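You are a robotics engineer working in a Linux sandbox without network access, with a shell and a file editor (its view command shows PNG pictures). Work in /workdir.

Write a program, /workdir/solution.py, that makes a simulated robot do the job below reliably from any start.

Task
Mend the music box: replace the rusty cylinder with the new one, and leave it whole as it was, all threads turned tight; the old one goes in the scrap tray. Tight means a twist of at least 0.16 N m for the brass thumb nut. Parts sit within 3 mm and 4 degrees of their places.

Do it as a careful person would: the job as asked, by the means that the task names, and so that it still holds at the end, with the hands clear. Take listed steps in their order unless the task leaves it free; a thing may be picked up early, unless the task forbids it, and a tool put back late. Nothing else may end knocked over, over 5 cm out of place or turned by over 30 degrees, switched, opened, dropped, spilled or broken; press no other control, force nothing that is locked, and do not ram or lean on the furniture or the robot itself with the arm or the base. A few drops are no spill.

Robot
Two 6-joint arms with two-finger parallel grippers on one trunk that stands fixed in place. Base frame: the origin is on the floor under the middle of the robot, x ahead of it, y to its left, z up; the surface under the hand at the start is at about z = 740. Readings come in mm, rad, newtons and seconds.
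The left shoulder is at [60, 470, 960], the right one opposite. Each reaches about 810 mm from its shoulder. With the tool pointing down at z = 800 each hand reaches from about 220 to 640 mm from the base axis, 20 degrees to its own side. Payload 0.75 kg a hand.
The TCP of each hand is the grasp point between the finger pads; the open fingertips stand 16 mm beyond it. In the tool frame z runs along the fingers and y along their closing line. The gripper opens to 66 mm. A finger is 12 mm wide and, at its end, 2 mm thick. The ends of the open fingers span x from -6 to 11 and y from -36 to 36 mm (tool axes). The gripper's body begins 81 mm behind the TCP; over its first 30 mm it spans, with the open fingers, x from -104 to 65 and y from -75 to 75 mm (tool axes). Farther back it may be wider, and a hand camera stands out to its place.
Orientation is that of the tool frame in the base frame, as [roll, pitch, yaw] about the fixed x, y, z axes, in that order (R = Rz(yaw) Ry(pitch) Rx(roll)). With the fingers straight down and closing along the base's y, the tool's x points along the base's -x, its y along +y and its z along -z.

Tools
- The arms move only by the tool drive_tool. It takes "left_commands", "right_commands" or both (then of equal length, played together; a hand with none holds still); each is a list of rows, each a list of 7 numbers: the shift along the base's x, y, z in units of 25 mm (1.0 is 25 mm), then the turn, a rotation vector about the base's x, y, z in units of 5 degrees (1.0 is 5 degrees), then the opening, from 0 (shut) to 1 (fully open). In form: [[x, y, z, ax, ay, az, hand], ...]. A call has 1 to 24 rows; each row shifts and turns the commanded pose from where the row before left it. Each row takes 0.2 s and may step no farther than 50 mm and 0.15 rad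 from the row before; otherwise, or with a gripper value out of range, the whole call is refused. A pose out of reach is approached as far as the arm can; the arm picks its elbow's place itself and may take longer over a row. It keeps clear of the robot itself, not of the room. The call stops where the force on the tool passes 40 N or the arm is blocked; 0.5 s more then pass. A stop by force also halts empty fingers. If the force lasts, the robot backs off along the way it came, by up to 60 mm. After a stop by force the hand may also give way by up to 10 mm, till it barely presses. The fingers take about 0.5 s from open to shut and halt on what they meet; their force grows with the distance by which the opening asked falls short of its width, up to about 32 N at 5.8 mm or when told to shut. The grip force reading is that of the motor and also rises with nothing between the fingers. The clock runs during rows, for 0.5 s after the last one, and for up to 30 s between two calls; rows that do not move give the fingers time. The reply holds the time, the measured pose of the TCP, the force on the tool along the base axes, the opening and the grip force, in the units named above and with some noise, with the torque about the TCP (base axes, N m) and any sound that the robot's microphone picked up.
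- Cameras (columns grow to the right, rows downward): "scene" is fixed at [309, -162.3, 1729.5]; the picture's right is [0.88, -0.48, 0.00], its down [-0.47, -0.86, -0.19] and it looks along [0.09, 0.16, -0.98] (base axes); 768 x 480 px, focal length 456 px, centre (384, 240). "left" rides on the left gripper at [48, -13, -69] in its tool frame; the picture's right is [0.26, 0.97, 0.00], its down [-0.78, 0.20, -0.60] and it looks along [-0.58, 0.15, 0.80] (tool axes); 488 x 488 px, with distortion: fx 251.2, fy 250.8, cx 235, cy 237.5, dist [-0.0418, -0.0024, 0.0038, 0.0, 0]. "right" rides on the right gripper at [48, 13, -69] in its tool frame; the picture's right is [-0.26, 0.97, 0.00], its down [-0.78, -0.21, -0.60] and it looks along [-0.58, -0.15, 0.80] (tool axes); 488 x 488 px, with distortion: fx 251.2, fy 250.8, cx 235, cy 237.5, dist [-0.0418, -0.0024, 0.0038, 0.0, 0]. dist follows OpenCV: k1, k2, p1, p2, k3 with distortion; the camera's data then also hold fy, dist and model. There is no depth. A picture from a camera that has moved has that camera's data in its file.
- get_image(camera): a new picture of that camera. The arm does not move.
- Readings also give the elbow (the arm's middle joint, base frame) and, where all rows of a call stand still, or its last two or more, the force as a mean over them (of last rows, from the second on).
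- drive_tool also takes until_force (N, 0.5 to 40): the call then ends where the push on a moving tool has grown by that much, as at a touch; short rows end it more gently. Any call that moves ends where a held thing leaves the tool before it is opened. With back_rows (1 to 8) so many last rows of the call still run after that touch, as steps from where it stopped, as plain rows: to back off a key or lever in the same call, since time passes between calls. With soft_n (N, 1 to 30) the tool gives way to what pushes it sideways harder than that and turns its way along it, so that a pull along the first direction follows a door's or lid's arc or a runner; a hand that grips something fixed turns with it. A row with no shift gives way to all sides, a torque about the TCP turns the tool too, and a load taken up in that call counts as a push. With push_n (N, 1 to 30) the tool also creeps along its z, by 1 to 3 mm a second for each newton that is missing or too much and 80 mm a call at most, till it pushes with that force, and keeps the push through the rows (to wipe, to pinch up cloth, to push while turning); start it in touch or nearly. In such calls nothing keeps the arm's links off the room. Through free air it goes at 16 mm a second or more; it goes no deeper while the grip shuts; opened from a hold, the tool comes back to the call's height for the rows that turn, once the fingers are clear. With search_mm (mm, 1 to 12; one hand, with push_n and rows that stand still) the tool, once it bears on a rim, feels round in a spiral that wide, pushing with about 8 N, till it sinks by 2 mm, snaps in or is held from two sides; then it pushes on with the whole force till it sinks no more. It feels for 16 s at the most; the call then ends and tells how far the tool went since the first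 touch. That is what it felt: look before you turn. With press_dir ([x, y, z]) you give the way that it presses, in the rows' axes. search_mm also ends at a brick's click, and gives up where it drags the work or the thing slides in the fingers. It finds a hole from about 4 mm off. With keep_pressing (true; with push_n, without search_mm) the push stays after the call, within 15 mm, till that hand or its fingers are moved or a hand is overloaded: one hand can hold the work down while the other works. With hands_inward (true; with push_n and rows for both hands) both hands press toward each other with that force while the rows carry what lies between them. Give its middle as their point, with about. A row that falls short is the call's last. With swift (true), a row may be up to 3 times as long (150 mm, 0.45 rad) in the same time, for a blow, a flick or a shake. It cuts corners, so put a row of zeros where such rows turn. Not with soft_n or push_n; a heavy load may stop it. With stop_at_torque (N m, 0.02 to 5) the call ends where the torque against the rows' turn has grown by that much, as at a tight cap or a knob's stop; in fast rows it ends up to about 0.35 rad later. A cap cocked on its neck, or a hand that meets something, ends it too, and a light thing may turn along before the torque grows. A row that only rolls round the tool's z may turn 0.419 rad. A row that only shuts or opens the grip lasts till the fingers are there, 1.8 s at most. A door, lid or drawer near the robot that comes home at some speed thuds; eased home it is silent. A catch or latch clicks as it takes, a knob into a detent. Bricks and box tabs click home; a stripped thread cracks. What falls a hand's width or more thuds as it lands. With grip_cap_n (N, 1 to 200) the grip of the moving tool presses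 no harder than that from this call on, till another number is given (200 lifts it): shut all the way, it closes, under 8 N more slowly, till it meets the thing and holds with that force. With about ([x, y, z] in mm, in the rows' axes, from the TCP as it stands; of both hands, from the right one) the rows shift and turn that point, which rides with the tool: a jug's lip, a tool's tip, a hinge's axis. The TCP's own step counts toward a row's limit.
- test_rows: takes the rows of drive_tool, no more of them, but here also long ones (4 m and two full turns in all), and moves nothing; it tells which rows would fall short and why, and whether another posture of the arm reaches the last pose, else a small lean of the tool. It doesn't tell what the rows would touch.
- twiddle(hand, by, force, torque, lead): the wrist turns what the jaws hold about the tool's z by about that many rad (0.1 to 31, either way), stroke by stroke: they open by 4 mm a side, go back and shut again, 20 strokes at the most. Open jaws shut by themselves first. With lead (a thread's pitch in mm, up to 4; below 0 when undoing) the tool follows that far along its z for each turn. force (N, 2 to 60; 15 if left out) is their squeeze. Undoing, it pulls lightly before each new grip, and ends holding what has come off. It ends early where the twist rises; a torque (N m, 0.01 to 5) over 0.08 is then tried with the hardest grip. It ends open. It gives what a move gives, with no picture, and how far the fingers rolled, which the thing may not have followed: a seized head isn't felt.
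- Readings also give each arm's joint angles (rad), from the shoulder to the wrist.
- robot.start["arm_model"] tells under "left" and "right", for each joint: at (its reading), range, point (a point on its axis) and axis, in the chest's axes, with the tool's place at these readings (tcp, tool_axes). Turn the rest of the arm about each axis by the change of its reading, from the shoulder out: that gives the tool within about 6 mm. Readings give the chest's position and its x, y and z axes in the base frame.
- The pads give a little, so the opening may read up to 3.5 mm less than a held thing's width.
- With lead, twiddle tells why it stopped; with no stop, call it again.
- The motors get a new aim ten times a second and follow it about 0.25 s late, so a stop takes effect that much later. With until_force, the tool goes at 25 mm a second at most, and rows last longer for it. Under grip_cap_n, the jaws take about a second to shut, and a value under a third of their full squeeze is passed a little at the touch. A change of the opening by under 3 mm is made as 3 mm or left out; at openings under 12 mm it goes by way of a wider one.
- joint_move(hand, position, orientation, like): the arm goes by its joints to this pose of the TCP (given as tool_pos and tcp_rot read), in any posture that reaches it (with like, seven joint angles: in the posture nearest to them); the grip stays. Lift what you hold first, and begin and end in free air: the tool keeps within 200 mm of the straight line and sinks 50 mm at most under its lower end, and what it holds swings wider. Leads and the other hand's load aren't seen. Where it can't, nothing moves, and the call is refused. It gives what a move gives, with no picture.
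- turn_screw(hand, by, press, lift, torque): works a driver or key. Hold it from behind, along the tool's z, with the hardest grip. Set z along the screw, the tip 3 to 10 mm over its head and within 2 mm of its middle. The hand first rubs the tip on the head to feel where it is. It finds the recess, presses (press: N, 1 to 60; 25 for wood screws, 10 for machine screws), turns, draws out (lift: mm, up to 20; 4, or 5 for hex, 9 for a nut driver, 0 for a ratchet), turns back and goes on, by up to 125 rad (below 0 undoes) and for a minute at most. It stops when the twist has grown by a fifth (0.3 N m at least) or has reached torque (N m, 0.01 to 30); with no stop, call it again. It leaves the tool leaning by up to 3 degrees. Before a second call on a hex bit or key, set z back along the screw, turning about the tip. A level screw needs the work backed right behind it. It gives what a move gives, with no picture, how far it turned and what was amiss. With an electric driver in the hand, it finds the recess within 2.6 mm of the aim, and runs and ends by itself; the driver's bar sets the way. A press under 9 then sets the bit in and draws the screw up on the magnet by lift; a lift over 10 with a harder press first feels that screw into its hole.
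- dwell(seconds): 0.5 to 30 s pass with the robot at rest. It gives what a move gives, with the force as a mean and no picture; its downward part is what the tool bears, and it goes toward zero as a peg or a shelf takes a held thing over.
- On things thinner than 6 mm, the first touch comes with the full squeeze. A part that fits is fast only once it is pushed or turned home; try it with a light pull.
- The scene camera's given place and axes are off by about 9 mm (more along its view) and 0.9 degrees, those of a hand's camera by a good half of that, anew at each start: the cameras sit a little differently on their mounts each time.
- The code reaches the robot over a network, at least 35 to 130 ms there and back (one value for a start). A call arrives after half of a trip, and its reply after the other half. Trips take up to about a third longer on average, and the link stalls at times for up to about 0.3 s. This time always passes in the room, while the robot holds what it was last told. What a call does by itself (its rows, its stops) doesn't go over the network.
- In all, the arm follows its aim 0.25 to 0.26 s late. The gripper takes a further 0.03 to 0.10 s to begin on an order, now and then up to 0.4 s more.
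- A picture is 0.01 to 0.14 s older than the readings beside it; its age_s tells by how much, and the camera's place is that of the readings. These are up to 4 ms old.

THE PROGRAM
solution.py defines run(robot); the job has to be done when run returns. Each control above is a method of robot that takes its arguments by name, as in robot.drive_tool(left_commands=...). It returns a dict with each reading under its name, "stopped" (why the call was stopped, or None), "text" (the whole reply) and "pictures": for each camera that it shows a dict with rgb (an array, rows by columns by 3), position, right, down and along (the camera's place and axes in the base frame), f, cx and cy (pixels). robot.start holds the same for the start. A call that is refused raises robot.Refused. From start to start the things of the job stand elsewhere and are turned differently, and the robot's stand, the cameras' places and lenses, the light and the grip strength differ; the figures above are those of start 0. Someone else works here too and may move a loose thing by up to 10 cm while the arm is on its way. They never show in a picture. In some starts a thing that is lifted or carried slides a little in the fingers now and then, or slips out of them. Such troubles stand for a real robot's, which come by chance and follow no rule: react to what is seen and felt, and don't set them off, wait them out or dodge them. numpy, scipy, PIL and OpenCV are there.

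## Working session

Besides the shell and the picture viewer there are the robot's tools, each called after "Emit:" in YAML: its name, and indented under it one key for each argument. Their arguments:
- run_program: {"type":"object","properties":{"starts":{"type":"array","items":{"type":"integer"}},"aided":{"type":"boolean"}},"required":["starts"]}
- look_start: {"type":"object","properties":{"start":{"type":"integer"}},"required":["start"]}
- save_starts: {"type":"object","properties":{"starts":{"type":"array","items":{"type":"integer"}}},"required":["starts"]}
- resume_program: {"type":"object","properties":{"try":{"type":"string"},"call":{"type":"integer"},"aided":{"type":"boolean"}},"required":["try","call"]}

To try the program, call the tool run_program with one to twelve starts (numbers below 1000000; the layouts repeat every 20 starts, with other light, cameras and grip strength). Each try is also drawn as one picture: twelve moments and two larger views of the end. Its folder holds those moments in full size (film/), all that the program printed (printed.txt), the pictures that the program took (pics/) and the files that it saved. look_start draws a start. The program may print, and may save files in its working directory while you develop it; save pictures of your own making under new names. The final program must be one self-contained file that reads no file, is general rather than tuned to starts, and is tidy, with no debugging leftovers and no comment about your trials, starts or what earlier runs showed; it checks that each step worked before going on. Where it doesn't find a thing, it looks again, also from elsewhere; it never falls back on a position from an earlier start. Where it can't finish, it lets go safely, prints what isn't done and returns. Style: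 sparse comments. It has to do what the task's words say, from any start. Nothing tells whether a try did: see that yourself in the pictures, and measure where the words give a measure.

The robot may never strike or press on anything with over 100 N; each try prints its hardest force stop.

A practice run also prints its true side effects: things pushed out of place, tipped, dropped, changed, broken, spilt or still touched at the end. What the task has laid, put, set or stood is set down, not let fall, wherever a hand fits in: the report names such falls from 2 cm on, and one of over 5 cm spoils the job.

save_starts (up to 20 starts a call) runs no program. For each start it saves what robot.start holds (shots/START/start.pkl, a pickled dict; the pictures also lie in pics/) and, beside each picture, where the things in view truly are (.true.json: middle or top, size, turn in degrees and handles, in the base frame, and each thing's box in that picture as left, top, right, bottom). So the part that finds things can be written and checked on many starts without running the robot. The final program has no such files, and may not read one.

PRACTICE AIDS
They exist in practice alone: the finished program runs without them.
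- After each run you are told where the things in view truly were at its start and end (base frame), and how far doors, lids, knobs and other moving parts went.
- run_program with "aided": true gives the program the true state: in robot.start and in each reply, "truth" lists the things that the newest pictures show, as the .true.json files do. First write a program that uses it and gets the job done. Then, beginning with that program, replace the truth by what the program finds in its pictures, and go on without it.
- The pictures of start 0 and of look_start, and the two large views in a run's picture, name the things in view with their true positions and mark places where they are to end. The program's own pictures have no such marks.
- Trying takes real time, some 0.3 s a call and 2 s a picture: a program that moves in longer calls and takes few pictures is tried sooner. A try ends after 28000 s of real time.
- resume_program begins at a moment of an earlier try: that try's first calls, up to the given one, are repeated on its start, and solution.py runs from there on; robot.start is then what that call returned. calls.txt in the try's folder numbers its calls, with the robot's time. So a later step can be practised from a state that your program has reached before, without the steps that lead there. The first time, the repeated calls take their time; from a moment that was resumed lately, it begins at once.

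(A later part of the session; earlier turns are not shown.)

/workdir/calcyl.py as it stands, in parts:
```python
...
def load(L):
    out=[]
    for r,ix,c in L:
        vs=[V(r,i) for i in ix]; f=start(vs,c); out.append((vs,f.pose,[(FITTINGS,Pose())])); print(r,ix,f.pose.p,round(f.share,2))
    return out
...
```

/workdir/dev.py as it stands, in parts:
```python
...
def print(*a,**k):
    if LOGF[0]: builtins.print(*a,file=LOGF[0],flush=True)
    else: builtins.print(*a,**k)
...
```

View /workdir/runs/084_start529/film.png

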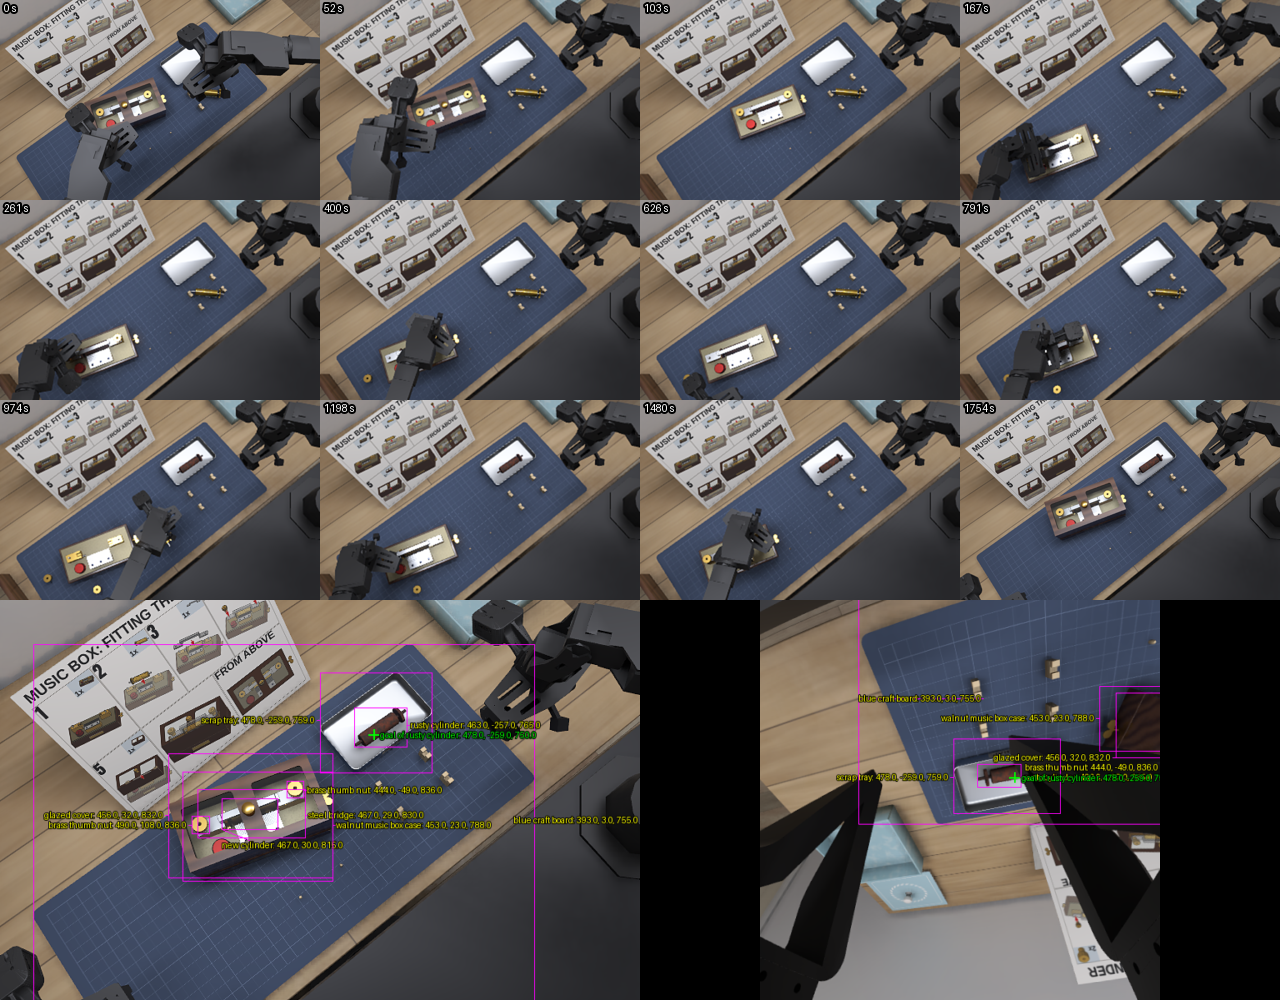

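```bash
cd /workdir && for s in 530 533 535; do ls runs/084_start$s/pics | grep png | wc -l; done; ls runs/084_start533/pics | head -20; cat mont.py; cat sol_full.py | head -30; cat dev.py | head -80
```

```text
129
133
156
000_left.json
000_left.png
000_right.json
000_right.png
000_scene.json
000_scene.png
003_left.json
003_left.png
007_left.json
007_left.png
011_right.json
011_right.png
014_right.json
014_right.png
017_right.json
017_right.png
019_right.json
019_right.png
022_right.json
022_right.png
import sys
from PIL import Image, ImageDraw
def mont(files,out,cols=3,scale=1.0):
    ims=[Image.open(f).convert('RGB') for f in files]
    ims=[i.resize((int(i.width*scale),int(i.height*scale)),Image.LANCZOS) for i in ims]
    w=max(i.width for i in ims);h=max(i.height for i in ims)
    rows=(len(ims)+cols-1)//cols
    W=Image.new('RGB',(w*cols,h*rows))
    for k,i in enumerate(ims):
        ImageDraw.Draw(i).text((3,3),files[k].split('/')[-1],fill=(255,255,0))
        W.paste(i,((k%cols)*w,(k//cols)*h))
    W.save(out)
if __name__=='__main__':
    mont(sys.argv[4:],sys.argv[1],int(sys.argv[2]),float(sys.argv[3]))
import sys; sys.path.insert(0,'/workdir')
from dev import *
def run(robot):
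    tofile(); play(Job(Counter(robot)))
# development loader: executes src/*.py in one namespace
import glob,os,pickle,numpy as np
np.set_printoptions(precision=2,suppress=True,linewidth=200)
for _f in sorted(glob.glob('/workdir/src/*.py')):
    exec(compile(open(_f).read(),_f,'exec'),globals())
VIEWS=[]
import builtins
LOGF=[None]
def say(*a): builtins.print(*a); print(*a) if LOGF[0] else None
def print(*a,**k):
    if LOGF[0]: builtins.print(*a,file=LOGF[0],flush=True)
    else: builtins.print(*a,**k)
def tofile(): LOGF[0]=open('log.txt','w')
_look=Arm.look
def _dlook(self,view=None):
    v=_look(self,view); v.tag=''; v.hand=self.name; VIEWS.append(None)
    d={k:x for k,x in v.__dict__.items() if k not in ('smooth','light','free')}; d['rgb']=np.round(d['rgb']).astype(np.uint8)
    os.makedirs('views',exist_ok=True); pickle.dump(d,open('views/%03d.pkl'%(len(VIEWS)-1),'wb'))
    return v
Arm.look=_dlook
def loadview(f):
    v=View.__new__(View); v.__dict__.update(pickle.load(open(f,'rb')))
    v.rgb=v.rgb.astype(np.float32); v.smooth=cv2.GaussianBlur(v.rgb.astype(np.float32),(0,0),0.8); v.light=cv2.GaussianBlur(v.smooth.mean(2),(0,0),6)+20; v.free=np.ones(v.rgb.shape[:2],bool); v.mask_fingers(); return v
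def deg(d): return np.r_[d[:3],np.degrees(d[3:])]
def truth_mat(truth):
    b=[x for x in truth if 'board' in x['name']][0]
    B=flat(*b['centre'][:2],0,np.radians(b['yaw']+90))*Pose((0,-10,0))
    out={}
    for x in truth:
        if 'centre' in x: out.setdefault(x['name'],B.inv()*flat(*x['centre'],np.radians(x['yaw'])))
    return B,out
def save(a,path):
    cv2.imwrite(path,np.ascontiguousarray(a[...,::-1]).astype(np.uint8))

def overlay(v,items,scale=2,crop=None,gamma=0.7):
    im=cv2.resize((255*(v.rgb/255.)**gamma).astype(np.uint8),None,fx=scale,fy=scale,interpolation=cv2.INTER_CUBIC)
    allp=[]
    for i,(sh,po) in enumerate(items):
        s=Sighting(v,sh,po,items[:i]+items[i+1:],1)
        for u in (s.uv+0.5)*scale-0.5:
            cv2.circle(im,(int(round(u[0]*16)),int(round(u[1]*16))),12,[(0,255,0),(255,0,255),(0,255,255),(255,0,0)][i%4],-1,cv2.LINE_AA,4)
    if crop is not None:
        c=(v.project(crop[0])*scale).astype(int); h=crop[1]
        im=cv2.copyMakeBorder(im,h,h,h,h,0); c=np.clip(c,0,int(488*scale)); im=im[c[1]:c[1]+2*h,c[0]:c[0]+2*h]
    return im
def sheet(ims,cols,path='/workdir/v/o1.png'):
    ims=list(ims)+[np.zeros_like(ims[0])]*(-len(ims)%cols)
    save(np.vstack([np.hstack(ims[i:i+cols]) for i in range(0,len(ims),cols)]),path)
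class Counter:
    def __init__(s,robot,n=0): s._r=robot; s.n=n; s.start=robot.start; s.Refused=robot.Refused; s.log=[]
    def __getattr__(s,k):
        f=getattr(s._r,k)
        def g(**a):
            s.n+=1; r=f(**a)
            if 'truth' in r: s.truth=r['truth']
            return r
        return g
def checkpoint(name,cell,*state):
    r=cell.robot; rd=cell.reading; cell.robot=None; cell.reading={k:v for k,v in rd.items() if k!='pictures'}
    pickle.dump((r.n,len(VIEWS),cell,state),open(f'ck_{name}.pkl','wb')); cell.robot=r; cell.reading=rd
    print(f'== checkpoint {name} call {r.n} t {rd["t"]}')
def restore(path,robot):
    n,nv,cell,state=pickle.load(open('/workdir/runs/'+path,'rb')); cell.robot=Counter(robot,n); VIEWS.extend([None]*nv)
    return (cell,)+state

# ---- logging hooks
LOG=[]
def _wrap(cls,name,post=None,pre=None):
    f=getattr(cls,name)
    def g(self,*a,**k):
        if pre: pre(self,*a,**k)
        r=f(self,*a,**k)
        if post: post(self,r,*a,**k)
        return r
    setattr(cls,name,g)
def _fitlog(self,r,part,views,guess,spread,frame=None):
    d=deg(r.pose.minus(guess))
    print('   fit v%d %-8s s%.1f share %.2f n %3d d %5.1f %5.1f %5.1f | %5.1f %5.1f %5.1f'%(len(VIEWS)-1,part.name[:8],spread[0],r.share,r.count,*d))
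_wrap(Bench,'fit',_fitlog)
def _calllog(self,r,method,**k):
```

```bash
cd /workdir && python3 - <<'E'
import json,glob,numpy as np
for s in (530,533,535):
    print('==',s); out=[]
    for f in sorted(glob.glob(f'runs/084_start{s}/pics/*_left.json'),key=lambda f:int(f.split('/')[-1].split('_')[0])):
        d=json.load(open(f)); out.append('%s:%s'%(f.split('/')[-1].split('_')[0],','.join('%.0f'%x for x in d['position'])))
    print(' '.join(out))
E
```

```text
== 530
000:351,327,1128 003:248,366,1107 007:269,256,1119 042:361,194,1124 044:400,183,1027 047:311,139,1003 051:426,266,1004 054:355,195,1010 056:356,197,976 066:358,195,951 076:463,580,921 092:468,588,961 095:460,266,981 097:460,275,946 109:463,268,943 121:465,269,944 135:461,271,946 149:466,268,945 162:467,270,948 173:464,271,951 188:463,269,952 202:466,270,954 216:457,357,874 229:459,352,910 234:463,92,981 236:466,99,948 246:465,94,939 258:470,93,948 277:467,93,948 292:468,94,946 310:468,97,950 325:467,93,948 337:469,91,950 361:468,93,956 381:551,191,870 397:552,187,904 400:399,227,979 402:399,223,944 414:398,224,916 419:311,388,868 431:317,383,904 436:479,223,945 438:460,224,911 449:446,221,894 457:267,4,882 469:266,1,910 540:266,-2,907 542:266,3,877 552:267,1,850 559:446,222,936 561:445,222,925 586:477,223,944 589:314,386,903 591:313,391,868 602:313,389,843 609:400,224,947 611:398,223,943 636:402,220,980 639:454,354,912 641:455,355,877 651:455,355,848 655:450,226,960 657:449,229,938 671:455,223,959 684:452,224,953 698:452,225,950 712:451,223,950 727:452,224,950 739:451,223,951 753:452,224,950 764:450,228,945 789:553,188,908 791:555,190,876 796:488,250,971 798:498,304,888 802:523,274,894 807:534,383,854 812:524,171,845 814:529,186,819 830:532,202,798 834:549,297,892 849:560,334,906 853:494,297,924 857:523,280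,898 862:522,364,912 864:480,267,911 866:479,270,876 876:479,269,850 882:440,56,954 884:440,52,950 905:439,54,943 924:439,53,943 945:442,49,963 960:441,53,951 976:440,51,954 990:442,53,948 1011:441,53,950 1025:443,49,949 1045:440,52,952 1059:441,53,944 1106:464,585,970 1108:468,586,918 1119:466,586,897 1126:356,199,1032 1128:354,198,966 1144:356,195,1010
== 533
000:268,312,1154 003:248,367,1107 007:268,258,1117 041:390,229,1128 043:478,268,1030 046:407,202,1002 050:485,363,1005 053:439,269,1008 055:439,272,972 067:440,270,946 073:456,569,919 095:453,565,961 099:500,364,990 101:504,362,947 115:504,362,941 128:508,361,946 141:508,361,947 154:507,362,949 165:508,363,949 176:507,361,953 190:507,363,953 205:506,364,954 220:508,428,874 232:505,428,912 238:584,208,981 240:583,208,952 252:587,206,944 269:586,208,948 287:587,209,957 300:589,208,947 321:587,211,953 335:588,209,945 356:588,209,957 372:589,207,958 398:595,346,875 415:595,348,904 418:464,306,980 420:463,305,943 429:465,304,918 434:348,440,871 447:348,439,909 451:534,338,942 453:517,330,910 463:505,324,892 468:291,26,859 489:291,23,903 562:297,25,901 564:292,32,868 578:293,30,842 582:505,323,951 584:502,325,908 604:538,339,941 607:346,440,905 609:346,441,871 611:352,342,943 613:288,278,921 617:358,431,917 620:356,288,907 622:355,295,869 633:359,290,905 635:357,294,870 646:359,289,905 648:357,290,869 666:311,252,874 668:323,261,845 677:334,269,823 683:316,269,842 696:305,247,875 699:336,395,904 701:337,392,870 710:336,392,846 716:464,302,948 718:463,305,943 740:469,303,978 743:505,426,910 745:506,427,872 753:507,427,847 758:504,316,956 760:501,317,943 777:505,315,956 789:504,316,952 802:506,315,951 814:505,314,949 828:505,314,949 841:504,315,946 852:505,315,946 862:504,318,942 897:597,346,905 899:597,347,872 909:598,346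,846 915:573,162,951 917:574,162,945 937:576,161,950 958:574,162,952 974:577,161,954 994:574,161,950 1015:575,162,951 1032:576,160,944 1051:573,159,950 1062:574,166,942 1092:447,567,971 1094:472,604,980 1096:463,505,957 1099:406,681,964 1101:454,566,964 1103:449,565,926 1113:450,565,901 1118:439,272,1029 1120:436,272,965 1137:442,271,1006
== 535
000:294,229,1143 003:245,368,1108 007:270,256,1117 010:224,428,1140 045:353,176,1123 047:402,143,1030 050:335,79,1001 054:462,211,1008 057:389,137,1010 059:388,137,974 070:389,137,949 077:385,551,924 091:383,551,965 093:394,140,977 096:394,141,945 114:385,149,920 118:379,154,920 120:372,160,920 122:366,165,920 124:359,171,921 127:354,174,921 132:357,172,982 136:381,206,983 138:382,207,947 149:384,206,943 159:385,204,947 171:385,207,944 183:384,205,948 193:386,209,950 204:383,205,950 215:386,208,951 229:385,208,951 243:362,309,870 254:363,307,910 258:516,114,979 260:515,114,947 269:517,113,939 282:519,112,943 303:520,114,948 316:520,111,950 335:520,114,951 347:520,113,948 371:519,114,953 389:519,114,951 406:497,213,874 420:499,211,911 422:354,176,980 424:352,177,944 434:354,176,920 440:395,363,874 452:397,362,909 454:404,237,946 456:391,221,917 466:384,209,895 472:279,-0,868 485:279,-1,902 561:354,22,899 563:352,27,867 575:354,25,841 580:383,208,942 582:384,210,929 607:403,236,942 610:393,363,908 612:394,363,873 622:395,363,847 627:354,177,949 629:355,175,947 652:354,176,980 655:363,306,911 657:362,310,870 668:363,309,846 672:361,169,950 674:361,170,942 693:362,164,954 705:364,166,951 717:363,165,953 731:363,165,950 743:363,165,948 757:363,165,950 768:364,167,945 778:363,167,946 802:497,215,906 804:504,204,876 806:482,216,931 808:474,167,883 810:527,266,880 812:557,207,898 815:554,211,863 825:558,209,838 831:540,339,828 845:565,373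,844 849:465,274,933 851:446,213,877 853:500,268,896 855:451,197,887 857:457,201,857 868:460,205,830 872:516,289,892 887:546,315,908 891:468,301,898 893:444,243,876 896:493,377,868 898:451,276,912 900:447,278,872 911:449,277,848 917:497,71,950 919:497,70,942 940:501,70,951 960:497,71,951 974:498,69,949 994:496,70,954 1007:498,69,948 1022:497,71,951 1036:499,71,946 1056:498,76,941 1087:352,178,982 1089:354,177,947 1105:358,172,922 1108:365,168,922 1110:370,163,922 1112:377,157,922 1114:383,152,923 1116:389,147,923 1118:395,141,923 1120:398,137,923 1132:395,139,923 1137:396,137,981 1139:377,549,967 1141:383,551,924 1150:380,550,902 1155:388,138,1026 1158:387,140,966 1173:390,136,1009
```

```bash
cd /workdir && python3 mont.py v/m1.png 6 0.5 $(for n in 607 609 611 617 620 622 633 646 666 668 696 701; do echo runs/084_start533/pics/${n}_left.png; done) $(for n in 789 791 796 798 802 812 814 830 834 853 864 866; do echo runs/084_start530/pics/${n}_left.png; done) $(for n in 802 804 808 812 815 825 831 849 857 868 891 900; do echo runs/084_start535/pics/${n}_left.png; done)
```

```text
(no output)
```

View /workdir/v/m1.png

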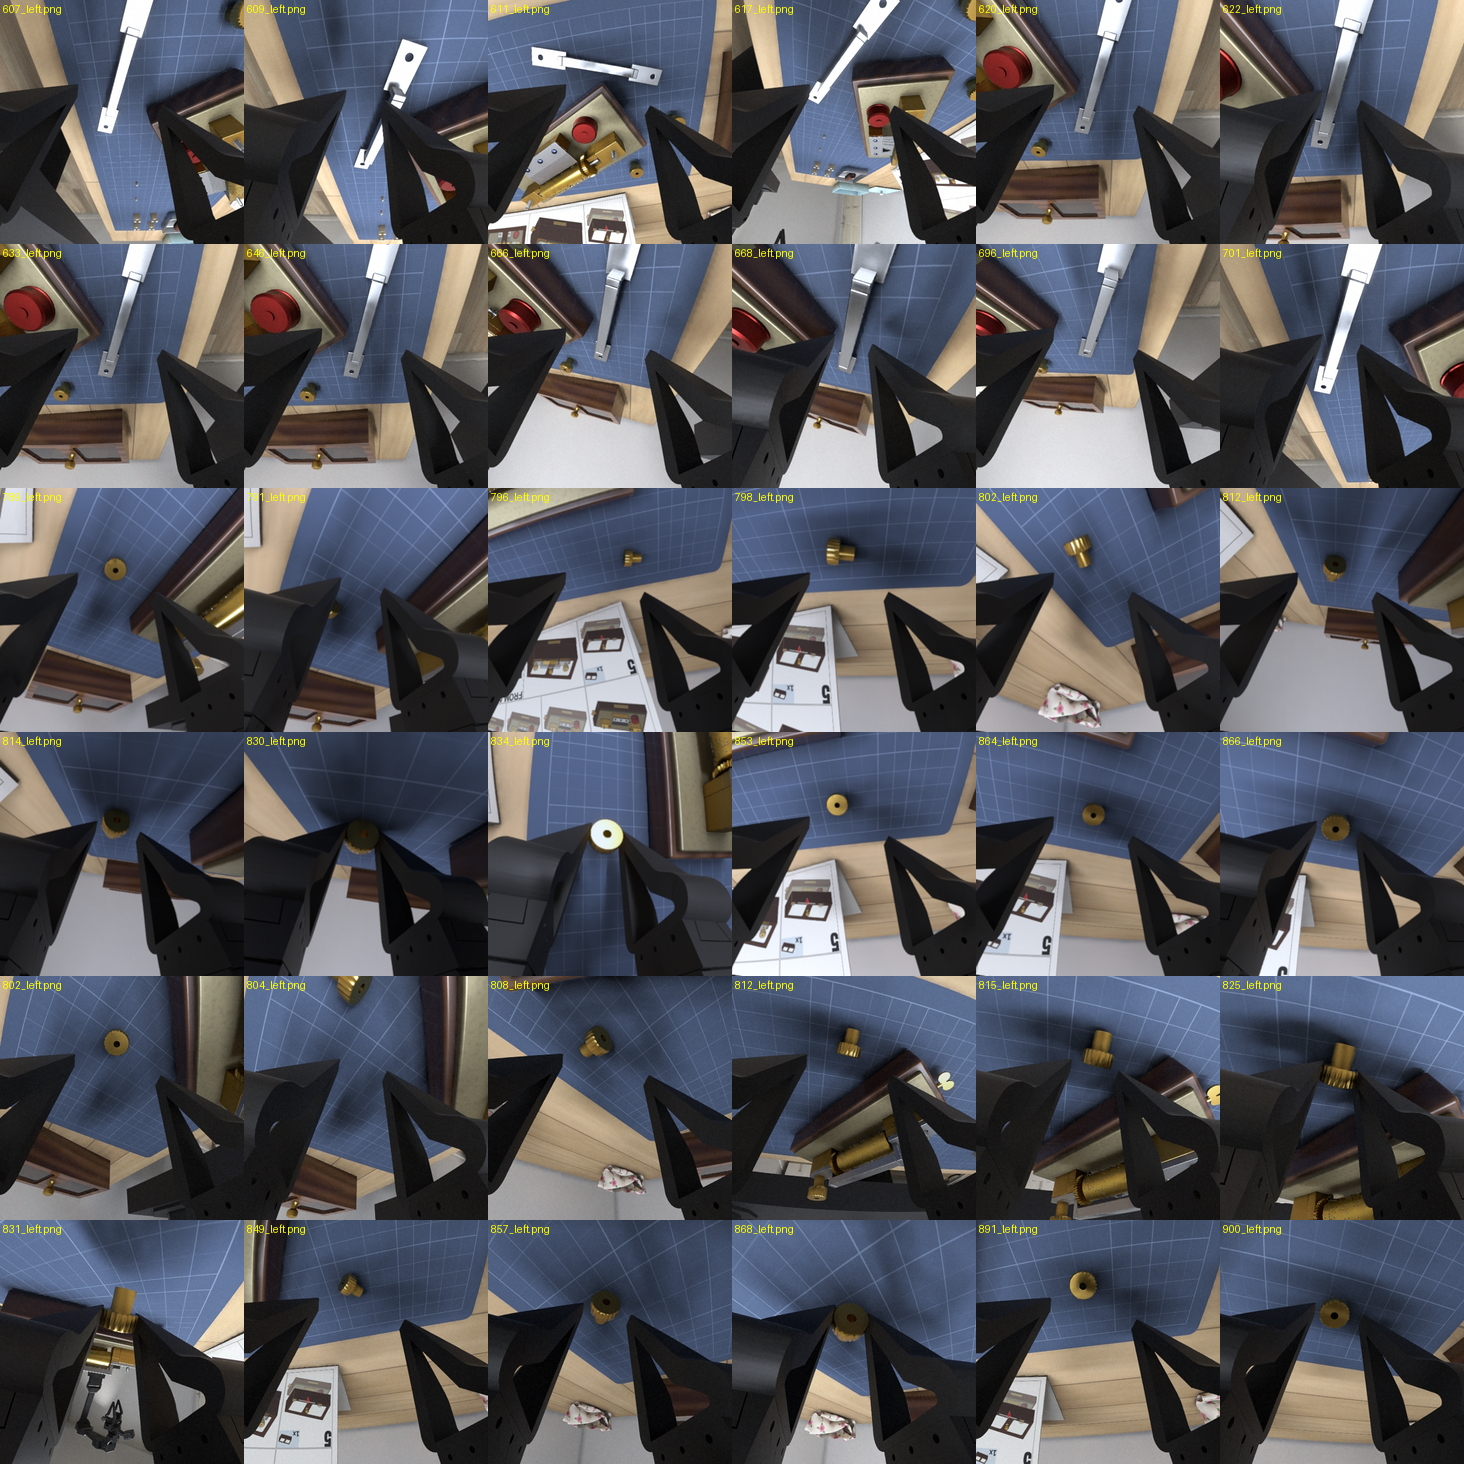

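Emit:
run_program:
  starts: [536,537,538,539,540,541,542,543]

```text
start 536: the program ran to its end; ended at 1348 s after 1122 calls; force stops 0; side effects: none; picture: runs/085_start536/film.png
truly, at the start (base frame, mm): walnut music box case middle [471.0, 39.0, 788.0], turned -107.0 degrees; new cylinder middle [312.0, -207.0, 767.0], turned -92.0 degrees; steel bridge middle [485.0, 45.0, 830.0], turned -107.0 degrees; glazed cover middle [474.0, 49.0, 832.0], turned -107.0 degrees; brass thumb nut middle [509.0, 124.0, 836.0], turned -107.0 degrees; brass thumb nut middle [462.0, -33.0, 836.0], turned -107.0 degrees; rusty cylinder middle [485.0, 45.0, 815.0], turned -107.0 degrees; scrap tray top [476.0, -235.0, 750.0], turned -92.0 degrees; blue craft board middle [401.0, 30.0, 755.0], turned -92.0 degrees; scrap tray middle [476.0, -235.0, 759.0], turned -92.0 degrees
truly, at the end (base frame, mm): walnut music box case middle [471.0, 39.0, 788.0], turned -107.0 degrees; new cylinder middle [486.0, 46.0, 815.0], turned -107.0 degrees; steel bridge middle [486.0, 46.0, 830.0], turned -107.0 degrees; glazed cover middle [475.0, 49.0, 832.0], turned -107.0 degrees; brass thumb nut middle [509.0, 124.0, 836.0], turned 133.0 degrees; brass thumb nut middle [463.0, -33.0, 836.0], turned 138.0 degrees; rusty cylinder middle [476.0, -234.0, 765.0], turned -92.0 degrees; scrap tray top [476.0, -235.0, 750.0], turned -92.0 degrees; scrap tray middle [476.0, -235.0, 759.0], turned -92.0 degrees; blue craft board middle [401.0, 30.0, 755.0], turned -92.0 degrees
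Starting the step over: the cover has slipped from the fingers
The music box is mended and the rusty cylinder is in the scrap tray.

start 537: the program ran to its end; ended at 1289 s after 1024 calls; force stops 0; side effects: none; picture: runs/085_start537/film.png
truly, at the start (base frame, mm): walnut music box case middle [396.0, 47.0, 788.0], turned -94.0 degrees; new cylinder middle [347.0, -201.0, 760.0], turned -157.0 degrees; steel bridge middle [409.0, 57.0, 830.0], turned -94.0 degrees; glazed cover middle [397.0, 58.0, 832.0], turned -94.0 degrees; brass thumb nut middle [415.0, 139.0, 836.0], turned -94.0 degrees; brass thumb nut middle [403.0, -25.0, 836.0], turned -94.0 degrees; rusty cylinder middle [409.0, 57.0, 815.0], turned -94.0 degrees; scrap tray top [487.0, -232.0, 750.0], turned -89.0 degrees; scrap tray middle [487.0, -232.0, 759.0], turned -89.0 degrees; blue craft board middle [396.0, 28.0, 755.0], turned -89.0 degrees; music box leaflet middle [737.0, 56.0, 873.0], turned -93.0 degrees
truly, at the end (base frame, mm): walnut music box case middle [397.0, 47.0, 788.0], turned -94.0 degrees; new cylinder middle [410.0, 57.0, 815.0], turned -94.0 degrees; steel bridge middle [410.0, 57.0, 830.0], turned -94.0 degrees; glazed cover middle [398.0, 57.0, 832.0], turned -94.0 degrees; brass thumb nut middle [416.0, 138.0, 836.0], turned 153.0 degrees; brass thumb nut middle [403.0, -25.0, 836.0], turned 137.0 degrees; rusty cylinder middle [487.0, -231.0, 765.0], turned -88.0 degrees; scrap tray top [487.0, -231.0, 750.0], turned -89.0 degrees; scrap tray middle [487.0, -231.0, 759.0], turned -89.0 degrees; blue craft board middle [396.0, 28.0, 755.0], turned -89.0 degrees
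The music box is mended and the rusty cylinder is in the scrap tray.

start 538: the program ran to its end; ended at 1327 s after 1063 calls; force stops 0; side effects: none; picture: runs/085_start538/film.png
truly, at the start (base frame, mm): walnut music box case middle [474.0, 114.0, 788.0], turned -132.0 degrees; new cylinder middle [372.0, -260.0, 767.0], turned -90.0 degrees; steel bridge middle [489.0, 113.0, 830.0], turned -132.0 degrees; glazed cover middle [481.0, 121.0, 832.0], turned -132.0 degrees; brass thumb nut middle [544.0, 175.0, 836.0], turned -132.0 degrees; brass thumb nut middle [435.0, 52.0, 836.0], turned -132.0 degrees; rusty cylinder middle [489.0, 114.0, 815.0], turned -132.0 degrees; scrap tray top [531.0, -241.0, 750.0], turned -118.0 degrees; blue craft board middle [451.0, -20.0, 755.0], turned -90.0 degrees; scrap tray middle [531.0, -241.0, 759.0], turned -118.0 degrees
truly, at the end (base frame, mm): walnut music box case middle [474.0, 116.0, 788.0], turned -132.0 degrees; new cylinder middle [490.0, 116.0, 815.0], turned -132.0 degrees; steel bridge middle [490.0, 116.0, 830.0], turned -131.0 degrees; glazed cover middle [481.0, 124.0, 832.0], turned -132.0 degrees; brass thumb nut middle [545.0, 177.0, 836.0], turned 113.0 degrees; brass thumb nut middle [436.0, 55.0, 836.0], turned 95.0 degrees; rusty cylinder middle [518.0, -234.0, 765.0], turned -117.0 degrees; scrap tray top [531.0, -241.0, 750.0], turned -118.0 degrees; scrap tray middle [531.0, -241.0, 759.0], turned -118.0 degrees; blue craft board middle [451.0, -20.0, 755.0], turned -90.0 degrees
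The music box is mended and the rusty cylinder is in the scrap tray.

start 539: the program ran to its end; ended at 1226 s after 1031 calls; force stops 0; side effects: none; picture: runs/085_start539/film.png
truly, at the start (base frame, mm): walnut music box case middle [487.0, 146.0, 788.0], turned -94.0 degrees; new cylinder middle [334.0, -258.0, 767.0], turned -89.0 degrees; steel bridge middle [500.0, 156.0, 830.0], turned -94.0 degrees; glazed cover middle [488.0, 157.0, 832.0], turned -94.0 degrees; brass thumb nut middle [505.0, 238.0, 836.0], turned -94.0 degrees; brass thumb nut middle [494.0, 74.0, 836.0], turned -94.0 degrees; rusty cylinder middle [500.0, 156.0, 815.0], turned -94.0 degrees; scrap tray top [500.0, -278.0, 750.0], turned -89.0 degrees; blue craft board middle [411.0, -17.0, 755.0], turned -89.0 degrees; scrap tray middle [500.0, -278.0, 759.0], turned -89.0 degrees
truly, at the end (base frame, mm): walnut music box case middle [488.0, 147.0, 788.0], turned -94.0 degrees; new cylinder middle [501.0, 157.0, 815.0], turned -94.0 degrees; steel bridge middle [501.0, 157.0, 830.0], turned -94.0 degrees; glazed cover middle [490.0, 158.0, 832.0], turned -94.0 degrees; brass thumb nut middle [507.0, 239.0, 836.0], turned 130.0 degrees; brass thumb nut middle [496.0, 75.0, 836.0], turned 140.0 degrees; rusty cylinder middle [500.0, -277.0, 765.0], turned -89.0 degrees; scrap tray top [500.0, -278.0, 750.0], turned -89.0 degrees; scrap tray middle [500.0, -278.0, 759.0], turned -89.0 degrees; blue craft board middle [412.0, -17.0, 755.0], turned -89.0 degrees
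The music box is mended and the rusty cylinder is in the scrap tray.

start 540: the program ran to its end; ended at 1238 s after 1058 calls; force stops 0; side effects: none; picture: runs/085_start540/film.png
truly, at the start (base frame, mm): walnut music box case middle [416.0, 78.0, 788.0], turned -99.0 degrees; new cylinder middle [311.0, -214.0, 767.0], turned -90.0 degrees; steel bridge middle [429.0, 86.0, 830.0], turned -99.0 degrees; glazed cover middle [417.0, 88.0, 832.0], turned -99.0 degrees; brass thumb nut middle [443.0, 167.0, 836.0], turned -99.0 degrees; brass thumb nut middle [416.0, 5.0, 836.0], turned -99.0 degrees; rusty cylinder middle [429.0, 86.0, 815.0], turned -99.0 degrees; scrap tray top [476.0, -235.0, 750.0], turned -90.0 degrees; scrap tray middle [476.0, -235.0, 759.0], turned -90.0 degrees; blue craft board middle [389.0, 26.0, 755.0], turned -90.0 degrees
truly, at the end (base frame, mm): walnut music box case middle [416.0, 79.0, 788.0], turned -99.0 degrees; new cylinder middle [429.0, 88.0, 815.0], turned -99.0 degrees; steel bridge middle [429.0, 87.0, 830.0], turned -99.0 degrees; glazed cover middle [417.0, 89.0, 832.0], turned -99.0 degrees; brass thumb nut middle [443.0, 169.0, 836.0], turned 140.0 degrees; brass thumb nut middle [416.0, 7.0, 836.0], turned 137.0 degrees; rusty cylinder middle [476.0, -234.0, 765.0], turned 90.0 degrees; scrap tray top [476.0, -235.0, 750.0], turned -90.0 degrees; scrap tray middle [476.0, -235.0, 759.0], turned -90.0 degrees; blue craft board middle [389.0, 26.0, 755.0], turned -90.0 degrees; keepsake box middle [595.0, -550.0, 764.0], turned -90.0 degrees
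The music box is mended and the rusty cylinder is in the scrap tray.

start 541: the program ran to its end; ended at 1315 s after 1064 calls; force stops 0; side effects: none; picture: runs/085_start541/film.png
truly, at the start (base frame, mm): walnut music box case middle [409.0, 54.0, 788.0], turned -76.0 degrees; new cylinder middle [342.0, -181.0, 760.0], turned 147.0 degrees; steel bridge middle [418.0, 67.0, 830.0], turned -76.0 degrees; glazed cover middle [407.0, 65.0, 832.0], turned -76.0 degrees; brass thumb nut middle [399.0, 147.0, 836.0], turned -76.0 degrees; brass thumb nut middle [438.0, -12.0, 836.0], turned -76.0 degrees; rusty cylinder middle [418.0, 67.0, 815.0], turned -76.0 degrees; scrap tray top [483.0, -210.0, 750.0], turned -92.0 degrees; scrap tray middle [483.0, -210.0, 759.0], turned -92.0 degrees; blue craft board middle [407.0, 55.0, 755.0], turned -92.0 degrees
truly, at the end (base frame, mm): walnut music box case middle [411.0, 56.0, 788.0], turned -76.0 degrees; new cylinder middle [420.0, 69.0, 815.0], turned -76.0 degrees; steel bridge middle [421.0, 69.0, 830.0], turned -76.0 degrees; glazed cover middle [408.0, 66.0, 832.0], turned -76.0 degrees; brass thumb nut middle [401.0, 149.0, 836.0], turned 153.0 degrees; brass thumb nut middle [440.0, -10.0, 836.0], turned 142.0 degrees; rusty cylinder middle [482.0, -208.0, 765.0], turned -92.0 degrees; scrap tray top [483.0, -210.0, 750.0], turned -92.0 degrees; scrap tray middle [483.0, -210.0, 759.0], turned -92.0 degrees; blue craft board middle [407.0, 55.0, 755.0], turned -92.0 degrees
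Starting the step over: the rusty cylinder has slipped from the fingers
The music box is mended and the rusty cylinder is in the scrap tray.

start 542: the program ran to its end; ended at 1390 s after 1082 calls; force stops 0; side effects: none; picture: runs/085_start542/film.png
truly, at the start (base frame, mm): walnut music box case middle [450.0, 34.0, 788.0], turned -86.0 degrees; new cylinder middle [313.0, -199.0, 760.0], turned 167.0 degrees; steel bridge middle [462.0, 46.0, 830.0], turned -86.0 degrees; glazed cover middle [450.0, 45.0, 832.0], turned -86.0 degrees; brass thumb nut middle [456.0, 127.0, 836.0], turned -86.0 degrees; brass thumb nut middle [467.0, -36.0, 836.0], turned -86.0 degrees; rusty cylinder middle [462.0, 46.0, 815.0], turned -86.0 degrees; scrap tray top [444.0, -223.0, 750.0], turned -90.0 degrees; scrap tray middle [444.0, -223.0, 759.0], turned -90.0 degrees; blue craft board middle [362.0, 39.0, 755.0], turned -90.0 degrees; music box leaflet middle [667.0, -32.0, 873.0], turned -89.0 degrees
truly, at the end (base frame, mm): walnut music box case middle [452.0, 35.0, 788.0], turned -86.0 degrees; new cylinder middle [463.0, 46.0, 815.0], turned -86.0 degrees; steel bridge middle [464.0, 46.0, 830.0], turned -86.0 degrees; glazed cover middle [452.0, 44.0, 832.0], turned -86.0 degrees; brass thumb nut middle [457.0, 128.0, 836.0], turned 145.0 degrees; brass thumb nut middle [469.0, -36.0, 836.0], turned 157.0 degrees; rusty cylinder middle [444.0, -222.0, 765.0], turned 89.0 degrees; scrap tray top [444.0, -223.0, 750.0], turned -90.0 degrees; scrap tray middle [444.0, -223.0, 759.0], turned -90.0 degrees; blue craft board middle [362.0, 39.0, 755.0], turned -90.0 degrees; keepsake box middle [545.0, -550.0, 764.0], turned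 -90.0 degrees
The music box is mended and the rusty cylinder is in the scrap tray.

start 543: the program ran to its end; ended at 1236 s after 1005 calls; force stops 0; side effects: none; picture: runs/085_start543/film.png
truly, at the start (base frame, mm): walnut music box case middle [434.0, 101.0, 788.0], turned -52.0 degrees; new cylinder middle [332.0, -157.0, 767.0], turned -89.0 degrees; steel bridge middle [437.0, 116.0, 830.0], turned -52.0 degrees; glazed cover middle [428.0, 109.0, 832.0], turned -52.0 degrees; brass thumb nut middle [386.0, 181.0, 836.0], turned -52.0 degrees; brass thumb nut middle [488.0, 52.0, 836.0], turned -52.0 degrees; rusty cylinder middle [437.0, 116.0, 815.0], turned -52.0 degrees; scrap tray top [498.0, -175.0, 750.0], turned -89.0 degrees; blue craft board middle [407.0, 85.0, 755.0], turned -89.0 degrees; scrap tray middle [498.0, -175.0, 759.0], turned -89.0 degrees; music box leaflet middle [734.0, 64.0, 873.0], turned -87.0 degrees
truly, at the end (base frame, mm): walnut music box case middle [434.0, 102.0, 788.0], turned -52.0 degrees; new cylinder middle [438.0, 117.0, 815.0], turned -52.0 degrees; steel bridge middle [437.0, 118.0, 830.0], turned -52.0 degrees; glazed cover middle [427.0, 110.0, 832.0], turned -52.0 degrees; brass thumb nut middle [387.0, 182.0, 836.0], turned 177.0 degrees; brass thumb nut middle [488.0, 53.0, 836.0], turned 171.0 degrees; rusty cylinder middle [498.0, -173.0, 765.0], turned -89.0 degrees; scrap tray top [498.0, -174.0, 750.0], turned -89.0 degrees; scrap tray middle [498.0, -174.0, 759.0], turned -89.0 degrees; blue craft board middle [407.0, 86.0, 755.0], turned -89.0 degrees; keepsake box middle [595.0, -500.0, 764.0], turned -90.0 degrees
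The music box is mended and the rusty cylinder is in the scrap tray.
```

```bash
cd /workdir && cmp solution.py cand_084.py && cmp solution.py runs/085_start543/solution.py && echo same; ls -t *.py | head -40; ls -d runs/07[6-9]* | tail -8; for d in $(ls -d runs/07[7-9]*); do echo "== $d"; cat $d/printed.txt | tail -12; done; tail -n 22 runs/084_start535/calls.txt
```

```text
same
cand_084.py
solution.py
t62.py
t63.py
t61.py
sol_peg.py
t60.py
fuzz.py
t59.py
t58.py
t57.py
cand_080.py
sol_undo.py
cand_076.py
t56.py
t55.py
t54.py
t53.py
t52.py
t51.py
cand_069.py
t50.py
t48.py
sol_res.py
t49.py
offs.py
slips.py
cand_066.py
t47.py
dryrand.py
dry.py
xtrack.py
drift.py
t46.py
dev.py
t45.py
t44.py
t43.py
t42.py
chaos.py
runs/076_start506
runs/076_start507
runs/076_start508
runs/076_start509
runs/076_start510
runs/076_start511
runs/078_start510
runs/079_start509
== runs/078_start510
23 [(160, 788.0, -89.0), (253, 837.0, 7.0), (89, 836.0, 18.0)]
undo twist [-0.21 -0.2  -0.18 -0.12 -0.13 -0.08 -0.04 -0.05 -0.03 -0.05 -0.04 -0.03 -0.03 -0.03 -0.05  0.   -0.03 -0.05 -0.04 -0.08 -0.06 -0.02 -0.02  0.01]
free-running twist -0.010 [(160, 788.0, -89.0), (253, 837.0, 93.0), (89, 836.0, 18.0)]
before [(160, 788.0, -89.0), (253, 837.0, 93.0), (89, 836.0, 18.0)] rest twist -0.020
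3 [(160, 788.0, -89.0), (253, 837.0, 93.0), (89, 836.0, 25.0)]
7 [(160, 788.0, -89.0), (253, 837.0, 93.0), (89, 836.0, 35.0)]
11 [(160, 788.0, -89.0), (253, 837.0, 93.0), (89, 837.0, 44.0)]
15 [(160, 788.0, -89.0), (253, 837.0, 93.0), (89, 837.0, 53.0)]
19 [(160, 788.0, -89.0), (253, 837.0, 93.0), (89, 837.0, 63.0)]
23 [(160, 788.0, -89.0), (253, 837.0, 93.0), (89, 837.0, 72.0)]
undo twist [-0.25 -0.22 -0.16 -0.13 -0.13 -0.11 -0.1  -0.04 -0.03 -0.03 -0.02 -0.03 -0.04 -0.04 -0.04 -0.04 -0.04 -0.05 -0.04 -0.08 -0.02 -0.07 -0.04 -0.03]
free-running twist -0.033 [(160, 788.0, -89.0), (253, 837.0, 93.0), (89, 837.0, 159.0)]
== runs/079_start509
23 [(184, 788.0, -106.0), (269, 837.0, -171.0), (112, 836.0, -113.0)]
undo twist [-0.25 -0.17 -0.16 -0.17 -0.08 -0.09 -0.1  -0.04 -0.04 -0.02 -0.   -0.06 -0.01 -0.01 -0.01 -0.02 -0.03 -0.03 -0.05 -0.03 -0.02 -0.01 -0.02  0.  ]
free-running twist -0.017 [(184, 788.0, -106.0), (269, 837.0, -85.0), (112, 836.0, -113.0)]
before [(184, 788.0, -106.0), (269, 837.0, -85.0), (112, 836.0, -113.0)] rest twist 0.040
3 [(184, 788.0, -106.0), (269, 837.0, -85.0), (112, 836.0, -113.0)]
7 [(184, 788.0, -106.0), (269, 837.0, -85.0), (112, 836.0, -106.0)]
11 [(184, 788.0, -106.0), (269, 837.0, -85.0), (112, 836.0, -96.0)]
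15 [(184, 788.0, -106.0), (269, 837.0, -85.0), (112, 837.0, -87.0)]
19 [(184, 788.0, -106.0), (269, 837.0, -85.0), (112, 837.0, -78.0)]
23 [(184, 788.0, -106.0), (269, 837.0, -85.0), (112, 837.0, -68.0)]
undo twist [-0.16 -0.11 -0.07 -0.12 -0.24 -0.21 -0.16 -0.15 -0.13 -0.1  -0.09 -0.05 -0.03 -0.06 -0.04 -0.06 -0.04 -0.01 -0.01 -0.04 -0.03 -0.02 -0.07 -0.01]
free-running twist -0.047 [(184, 788.0, -106.0), (269, 837.0, -85.0), (112, 837.0, 18.0)]
1090 1373.2 s drive_tool
1091 1375.5 s drive_tool
1092 1381.0 s drive_tool
1093 1381.0 s get_image
1094 1384.8 s drive_tool
1095 1384.9 s get_image
1096 1385.8 s drive_tool
1097 1386.6 s drive_tool
1098 1387.4 s drive_tool
1099 1388.2 s drive_tool
1100 1389.0 s drive_tool
1101 1389.8 s drive_tool
1102 1390.6 s drive_tool
1103 1391.4 s drive_tool
1104 1392.2 s drive_tool
1105 1393.0 s drive_tool
1106 1393.8 s drive_tool
1107 1394.7 s drive_tool
1108 1396.3 s drive_tool
1109 1397.6 s drive_tool
1110 1397.7 s get_image
1111 1400.7 s drive_tool
```

```bash
cd /workdir && d=$(ls -d runs/07[7-9]* | tail -1); wc -l $d/solution.py; tail -n 60 $d/solution.py
```

```text
32 runs/079_start509/solution.py
import sys; sys.path.insert(0,'/workdir')
from dev import *
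def run(robot):
    tofile()
    n=510 if abs(robot.start['t']-1219)<5 else 509
    st=pickle.load(open(f'/workdir/shots/{n}/start.pkl','rb'))
    r=Counter(robot); s=dict(st); s.update(robot.start)
    s['arm_model']=st['arm_model']
    s['pictures']={h:robot.get_image(camera=h)['pictures'][h] for h in ('left','right')}
    r.start=s
    j=Job(r); arm=j.arm
    j.overviews=j.cell.locate()
    j.find(j.helper,j.tray,np.array([0,-230,MAT_Z]),220)
    views=j.find(arm,j.cover,np.array([20,100,MAT_Z+100]),200)
    under=j.cover.pose*COVER_SEAT.inv()
    fits=[j.fit(j.case,views,flat(*under.p[:2],MAT_Z,under.yaw+t),j.case.spread(1.5)) for t in (0,np.pi)]
    j.case.set(max(fits,key=lambda f:f.share).pose)
    for p in (j.cover,j.bridge,j.new,*j.nuts): p.set(j.case.pose*p.seat,j.case)
    j.plan(); j.attempt(j.take_cover_off); j.attempt(lambda: j.slide_case(j.course))
    def yaws():
        t=r.get_image(camera='left')['truth']
        return [(round(x['centre'][1]),x['centre'][2],x['yaw']) for x in t if 'nut' in x['name']]
    for nut in j.nuts:
        j.reach_for_stud(nut,-STROKE/2); j.regrip(nut,-STROKE/2)
        say('before',yaws(),'rest twist %.3f'%j.twist())
        tw=[]
        for k in range(24):
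            arm.roll(0.04); tw.append(j.twist())
            if k%4==3: say(k,yaws())
        say('undo twist',np.round(tw,2))
        arm.roll(1.5); say('free-running twist %.3f'%j.twist(),yaws())
        j.let_go(arm,nut,carrier=j.case)
```

Emit:
save_starts:
  starts: [535,543]

```text
shots/535: start.pkl, pics/000_scene.true.json, pics/000_right.true.json, pics/000_left.true.json
shots/543: start.pkl, pics/000_scene.true.json, pics/000_right.true.json, pics/000_left.true.json
```

```bash
cd /workdir && tail -n 1 runs/085_start543/calls.txt && sed "s/n=510 if abs(robot.start\['t'\]-1219)<5 else 509/n=535 if robot.start['t']>1350 else 543/" sol_undo.py > sol_undo2.py && grep -n "n=535" sol_undo2.py && cp sol_undo2.py solution.py
```

```text
1005 1236.3 s drive_tool
5:    n=535 if robot.start['t']>1350 else 543
```

Emit:
resume_program:
  try: "084_start535"
  call: 1111
  aided: true

```text
start 535: the program ran to its end; ended at 1698 s after 320 calls; force stops 0; side effects: none; picture: runs/087_start535/film.png
truly, at the start (base frame, mm): walnut music box case middle [439.0, 102.0, 788.0], turned -37.0 degrees; new cylinder middle [361.0, -274.0, 760.0], turned -104.0 degrees; steel bridge middle [438.0, 118.0, 830.0], turned -37.0 degrees; glazed cover middle [431.0, 109.0, 832.0], turned -37.0 degrees; brass thumb nut middle [372.0, 167.0, 836.0], turned -37.0 degrees; brass thumb nut middle [504.0, 69.0, 836.0], turned -37.0 degrees; rusty cylinder middle [438.0, 118.0, 815.0], turned -37.0 degrees; scrap tray top [492.0, -254.0, 750.0], turned -90.0 degrees; blue craft board middle [407.0, 8.0, 755.0], turned -90.0 degrees; scrap tray middle [492.0, -254.0, 759.0], turned -90.0 degrees
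truly, at the end (base frame, mm): walnut music box case middle [399.0, 137.0, 788.0], turned -35.0 degrees; new cylinder middle [398.0, 153.0, 815.0], turned -35.0 degrees; steel bridge middle [397.0, 153.0, 830.0], turned -35.0 degrees; glazed cover middle [430.0, 545.0, 787.0], turned -13.0 degrees; brass thumb nut middle [330.0, 201.0, 837.0], turned -13.0 degrees; brass thumb nut middle [464.0, 106.0, 837.0], turned 105.0 degrees; rusty cylinder middle [498.0, -253.0, 765.0], turned -91.0 degrees; scrap tray top [492.0, -254.0, 750.0], turned -90.0 degrees; blue craft board middle [407.0, 8.0, 755.0], turned -90.0 degrees; music box leaflet middle [723.0, -33.0, 873.0], turned -96.0 degrees; scrap tray middle [492.0, -254.0, 759.0], turned -90.0 degrees
before [(138, 788.0, -35.0), (201, 836.0, -155.0), (106, 836.0, -37.0)] rest twist -0.070
3 [(138, 788.0, -35.0), (201, 836.0, -147.0), (106, 836.0, -37.0)]
7 [(138, 788.0, -35.0), (201, 836.0, -137.0), (106, 836.0, -37.0)]
11 [(138, 788.0, -35.0), (201, 837.0, -128.0), (106, 836.0, -37.0)]
15 [(138, 788.0, -35.0), (201, 837.0, -118.0), (106, 836.0, -37.0)]
19 [(137, 788.0, -35.0), (201, 837.0, -109.0), (106, 836.0, -37.0)]
23 [(137, 788.0, -35.0), (201, 837.0, -100.0), (106, 836.0, -37.0)]
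undo twist [-0.23 -0.18 -0.1  -0.11 -0.09 -0.04 -0.05 -0.05 -0.02 -0.07 -0.01 -0.04 -0.05  0.   -0.06 -0.01 -0.07  0.   -0.05 -0.04 -0.02 -0.06 -0.07 -0.05]
free-running twist -0.050 [(137, 788.0, -35.0), (201, 837.0, -13.0), (106, 836.0, -37.0)]
before [(137, 788.0, -35.0), (201, 837.0, -13.0), (106, 836.0, -37.0)] rest twist -0.027
3 [(137, 788.0, -35.0), (201, 837.0, -13.0), (106, 836.0, -29.0)]
7 [(137, 788.0, -35.0), (201, 837.0, -13.0), (106, 836.0, -19.0)]
11 [(137, 788.0, -35.0), (201, 837.0, -13.0), (106, 837.0, -10.0)]
15 [(137, 788.0, -35.0), (201, 837.0, -13.0), (106, 837.0, -1.0)]
19 [(137, 788.0, -35.0), (201, 837.0, -13.0), (106, 837.0, 9.0)]
23 [(137, 788.0, -35.0), (201, 837.0, -13.0), (106, 837.0, 18.0)]
undo twist [-0.25 -0.18 -0.19 -0.14 -0.12 -0.1  -0.09 -0.08 -0.03  0.01 -0.04 -0.03 -0.02 -0.02 -0.02 -0.05 -0.05 -0.03 -0.04 -0.03 -0.02 -0.05 -0.01 -0.03]
free-running twist -0.050 [(137, 788.0, -35.0), (201, 837.0, -13.0), (106, 837.0, 105.0)]
```

Emit:
resume_program:
  try: "085_start543"
  call: 1005
  aided: true

```text
start 543: the program ran to its end; ended at 1536 s after 321 calls; force stops 0; side effects: none; picture: runs/088_start543/film.png
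truly, at the start (base frame, mm): walnut music box case middle [434.0, 101.0, 788.0], turned -52.0 degrees; new cylinder middle [332.0, -157.0, 767.0], turned -89.0 degrees; steel bridge middle [437.0, 116.0, 830.0], turned -52.0 degrees; glazed cover middle [428.0, 109.0, 832.0], turned -52.0 degrees; brass thumb nut middle [386.0, 181.0, 836.0], turned -52.0 degrees; brass thumb nut middle [488.0, 52.0, 836.0], turned -52.0 degrees; rusty cylinder middle [437.0, 116.0, 815.0], turned -52.0 degrees; scrap tray top [498.0, -175.0, 750.0], turned -89.0 degrees; blue craft board middle [407.0, 85.0, 755.0], turned -89.0 degrees; scrap tray middle [498.0, -175.0, 759.0], turned -89.0 degrees; music box leaflet middle [734.0, 64.0, 873.0], turned -87.0 degrees
truly, at the end (base frame, mm): walnut music box case middle [400.0, 141.0, 788.0], turned -51.0 degrees; new cylinder middle [403.0, 156.0, 815.0], turned -51.0 degrees; steel bridge middle [403.0, 157.0, 830.0], turned -51.0 degrees; glazed cover middle [416.0, 610.0, 787.0], turned -6.0 degrees; brass thumb nut middle [351.0, 221.0, 837.0], turned -39.0 degrees; brass thumb nut middle [454.0, 93.0, 837.0], turned -47.0 degrees; rusty cylinder middle [498.0, -173.0, 765.0], turned -89.0 degrees; scrap tray top [498.0, -174.0, 750.0], turned -89.0 degrees; blue craft board middle [406.0, 86.0, 755.0], turned -89.0 degrees; music box leaflet middle [734.0, 64.0, 873.0], turned -87.0 degrees; scrap tray middle [498.0, -174.0, 759.0], turned -89.0 degrees; keepsake box middle [595.0, -500.0, 764.0], turned -90.0 degrees
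before [(141, 788.0, -51.0), (221, 836.0, 178.0), (93, 836.0, 171.0)] rest twist -0.080
3 [(141, 788.0, -51.0), (221, 836.0, -173.0), (93, 836.0, 171.0)]
7 [(141, 788.0, -51.0), (221, 836.0, -163.0), (93, 836.0, 171.0)]
11 [(141, 788.0, -51.0), (221, 837.0, -153.0), (93, 836.0, 171.0)]
15 [(141, 788.0, -51.0), (221, 837.0, -144.0), (93, 836.0, 171.0)]
19 [(141, 788.0, -51.0), (221, 837.0, -134.0), (93, 836.0, 171.0)]
23 [(141, 788.0, -51.0), (221, 837.0, -125.0), (93, 836.0, 171.0)]
undo twist [-0.21 -0.18 -0.1  -0.09 -0.1  -0.07 -0.06 -0.02 -0.06 -0.02 -0.03 -0.04 -0.04 -0.02 -0.06 -0.02 -0.02 -0.03 -0.05 -0.06 -0.03 -0.07 -0.06 -0.04]
free-running twist -0.043 [(141, 788.0, -51.0), (221, 837.0, -39.0), (93, 836.0, 171.0)]
before [(141, 788.0, -51.0), (221, 837.0, -39.0), (93, 836.0, 171.0)] rest twist -0.020
3 [(141, 788.0, -51.0), (221, 837.0, -39.0), (93, 836.0, 180.0)]
7 [(141, 788.0, -51.0), (221, 837.0, -39.0), (93, 836.0, -171.0)]
11 [(141, 788.0, -51.0), (221, 837.0, -39.0), (93, 837.0, -161.0)]
15 [(141, 788.0, -51.0), (221, 837.0, -39.0), (93, 837.0, -152.0)]
19 [(141, 788.0, -51.0), (221, 837.0, -39.0), (93, 837.0, -142.0)]
23 [(141, 788.0, -51.0), (221, 837.0, -39.0), (93, 837.0, -133.0)]
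undo twist [-0.28 -0.2  -0.18 -0.13 -0.13 -0.11 -0.09 -0.05 -0.02 -0.04 -0.02 -0.03 -0.02 -0.05 -0.04 -0.04 -0.03 -0.04 -0.03 -0.02 -0.02 -0.02 -0.02 -0.02]
free-running twist -0.027 [(141, 788.0, -51.0), (221, 837.0, -39.0), (93, 837.0, -47.0)]
```

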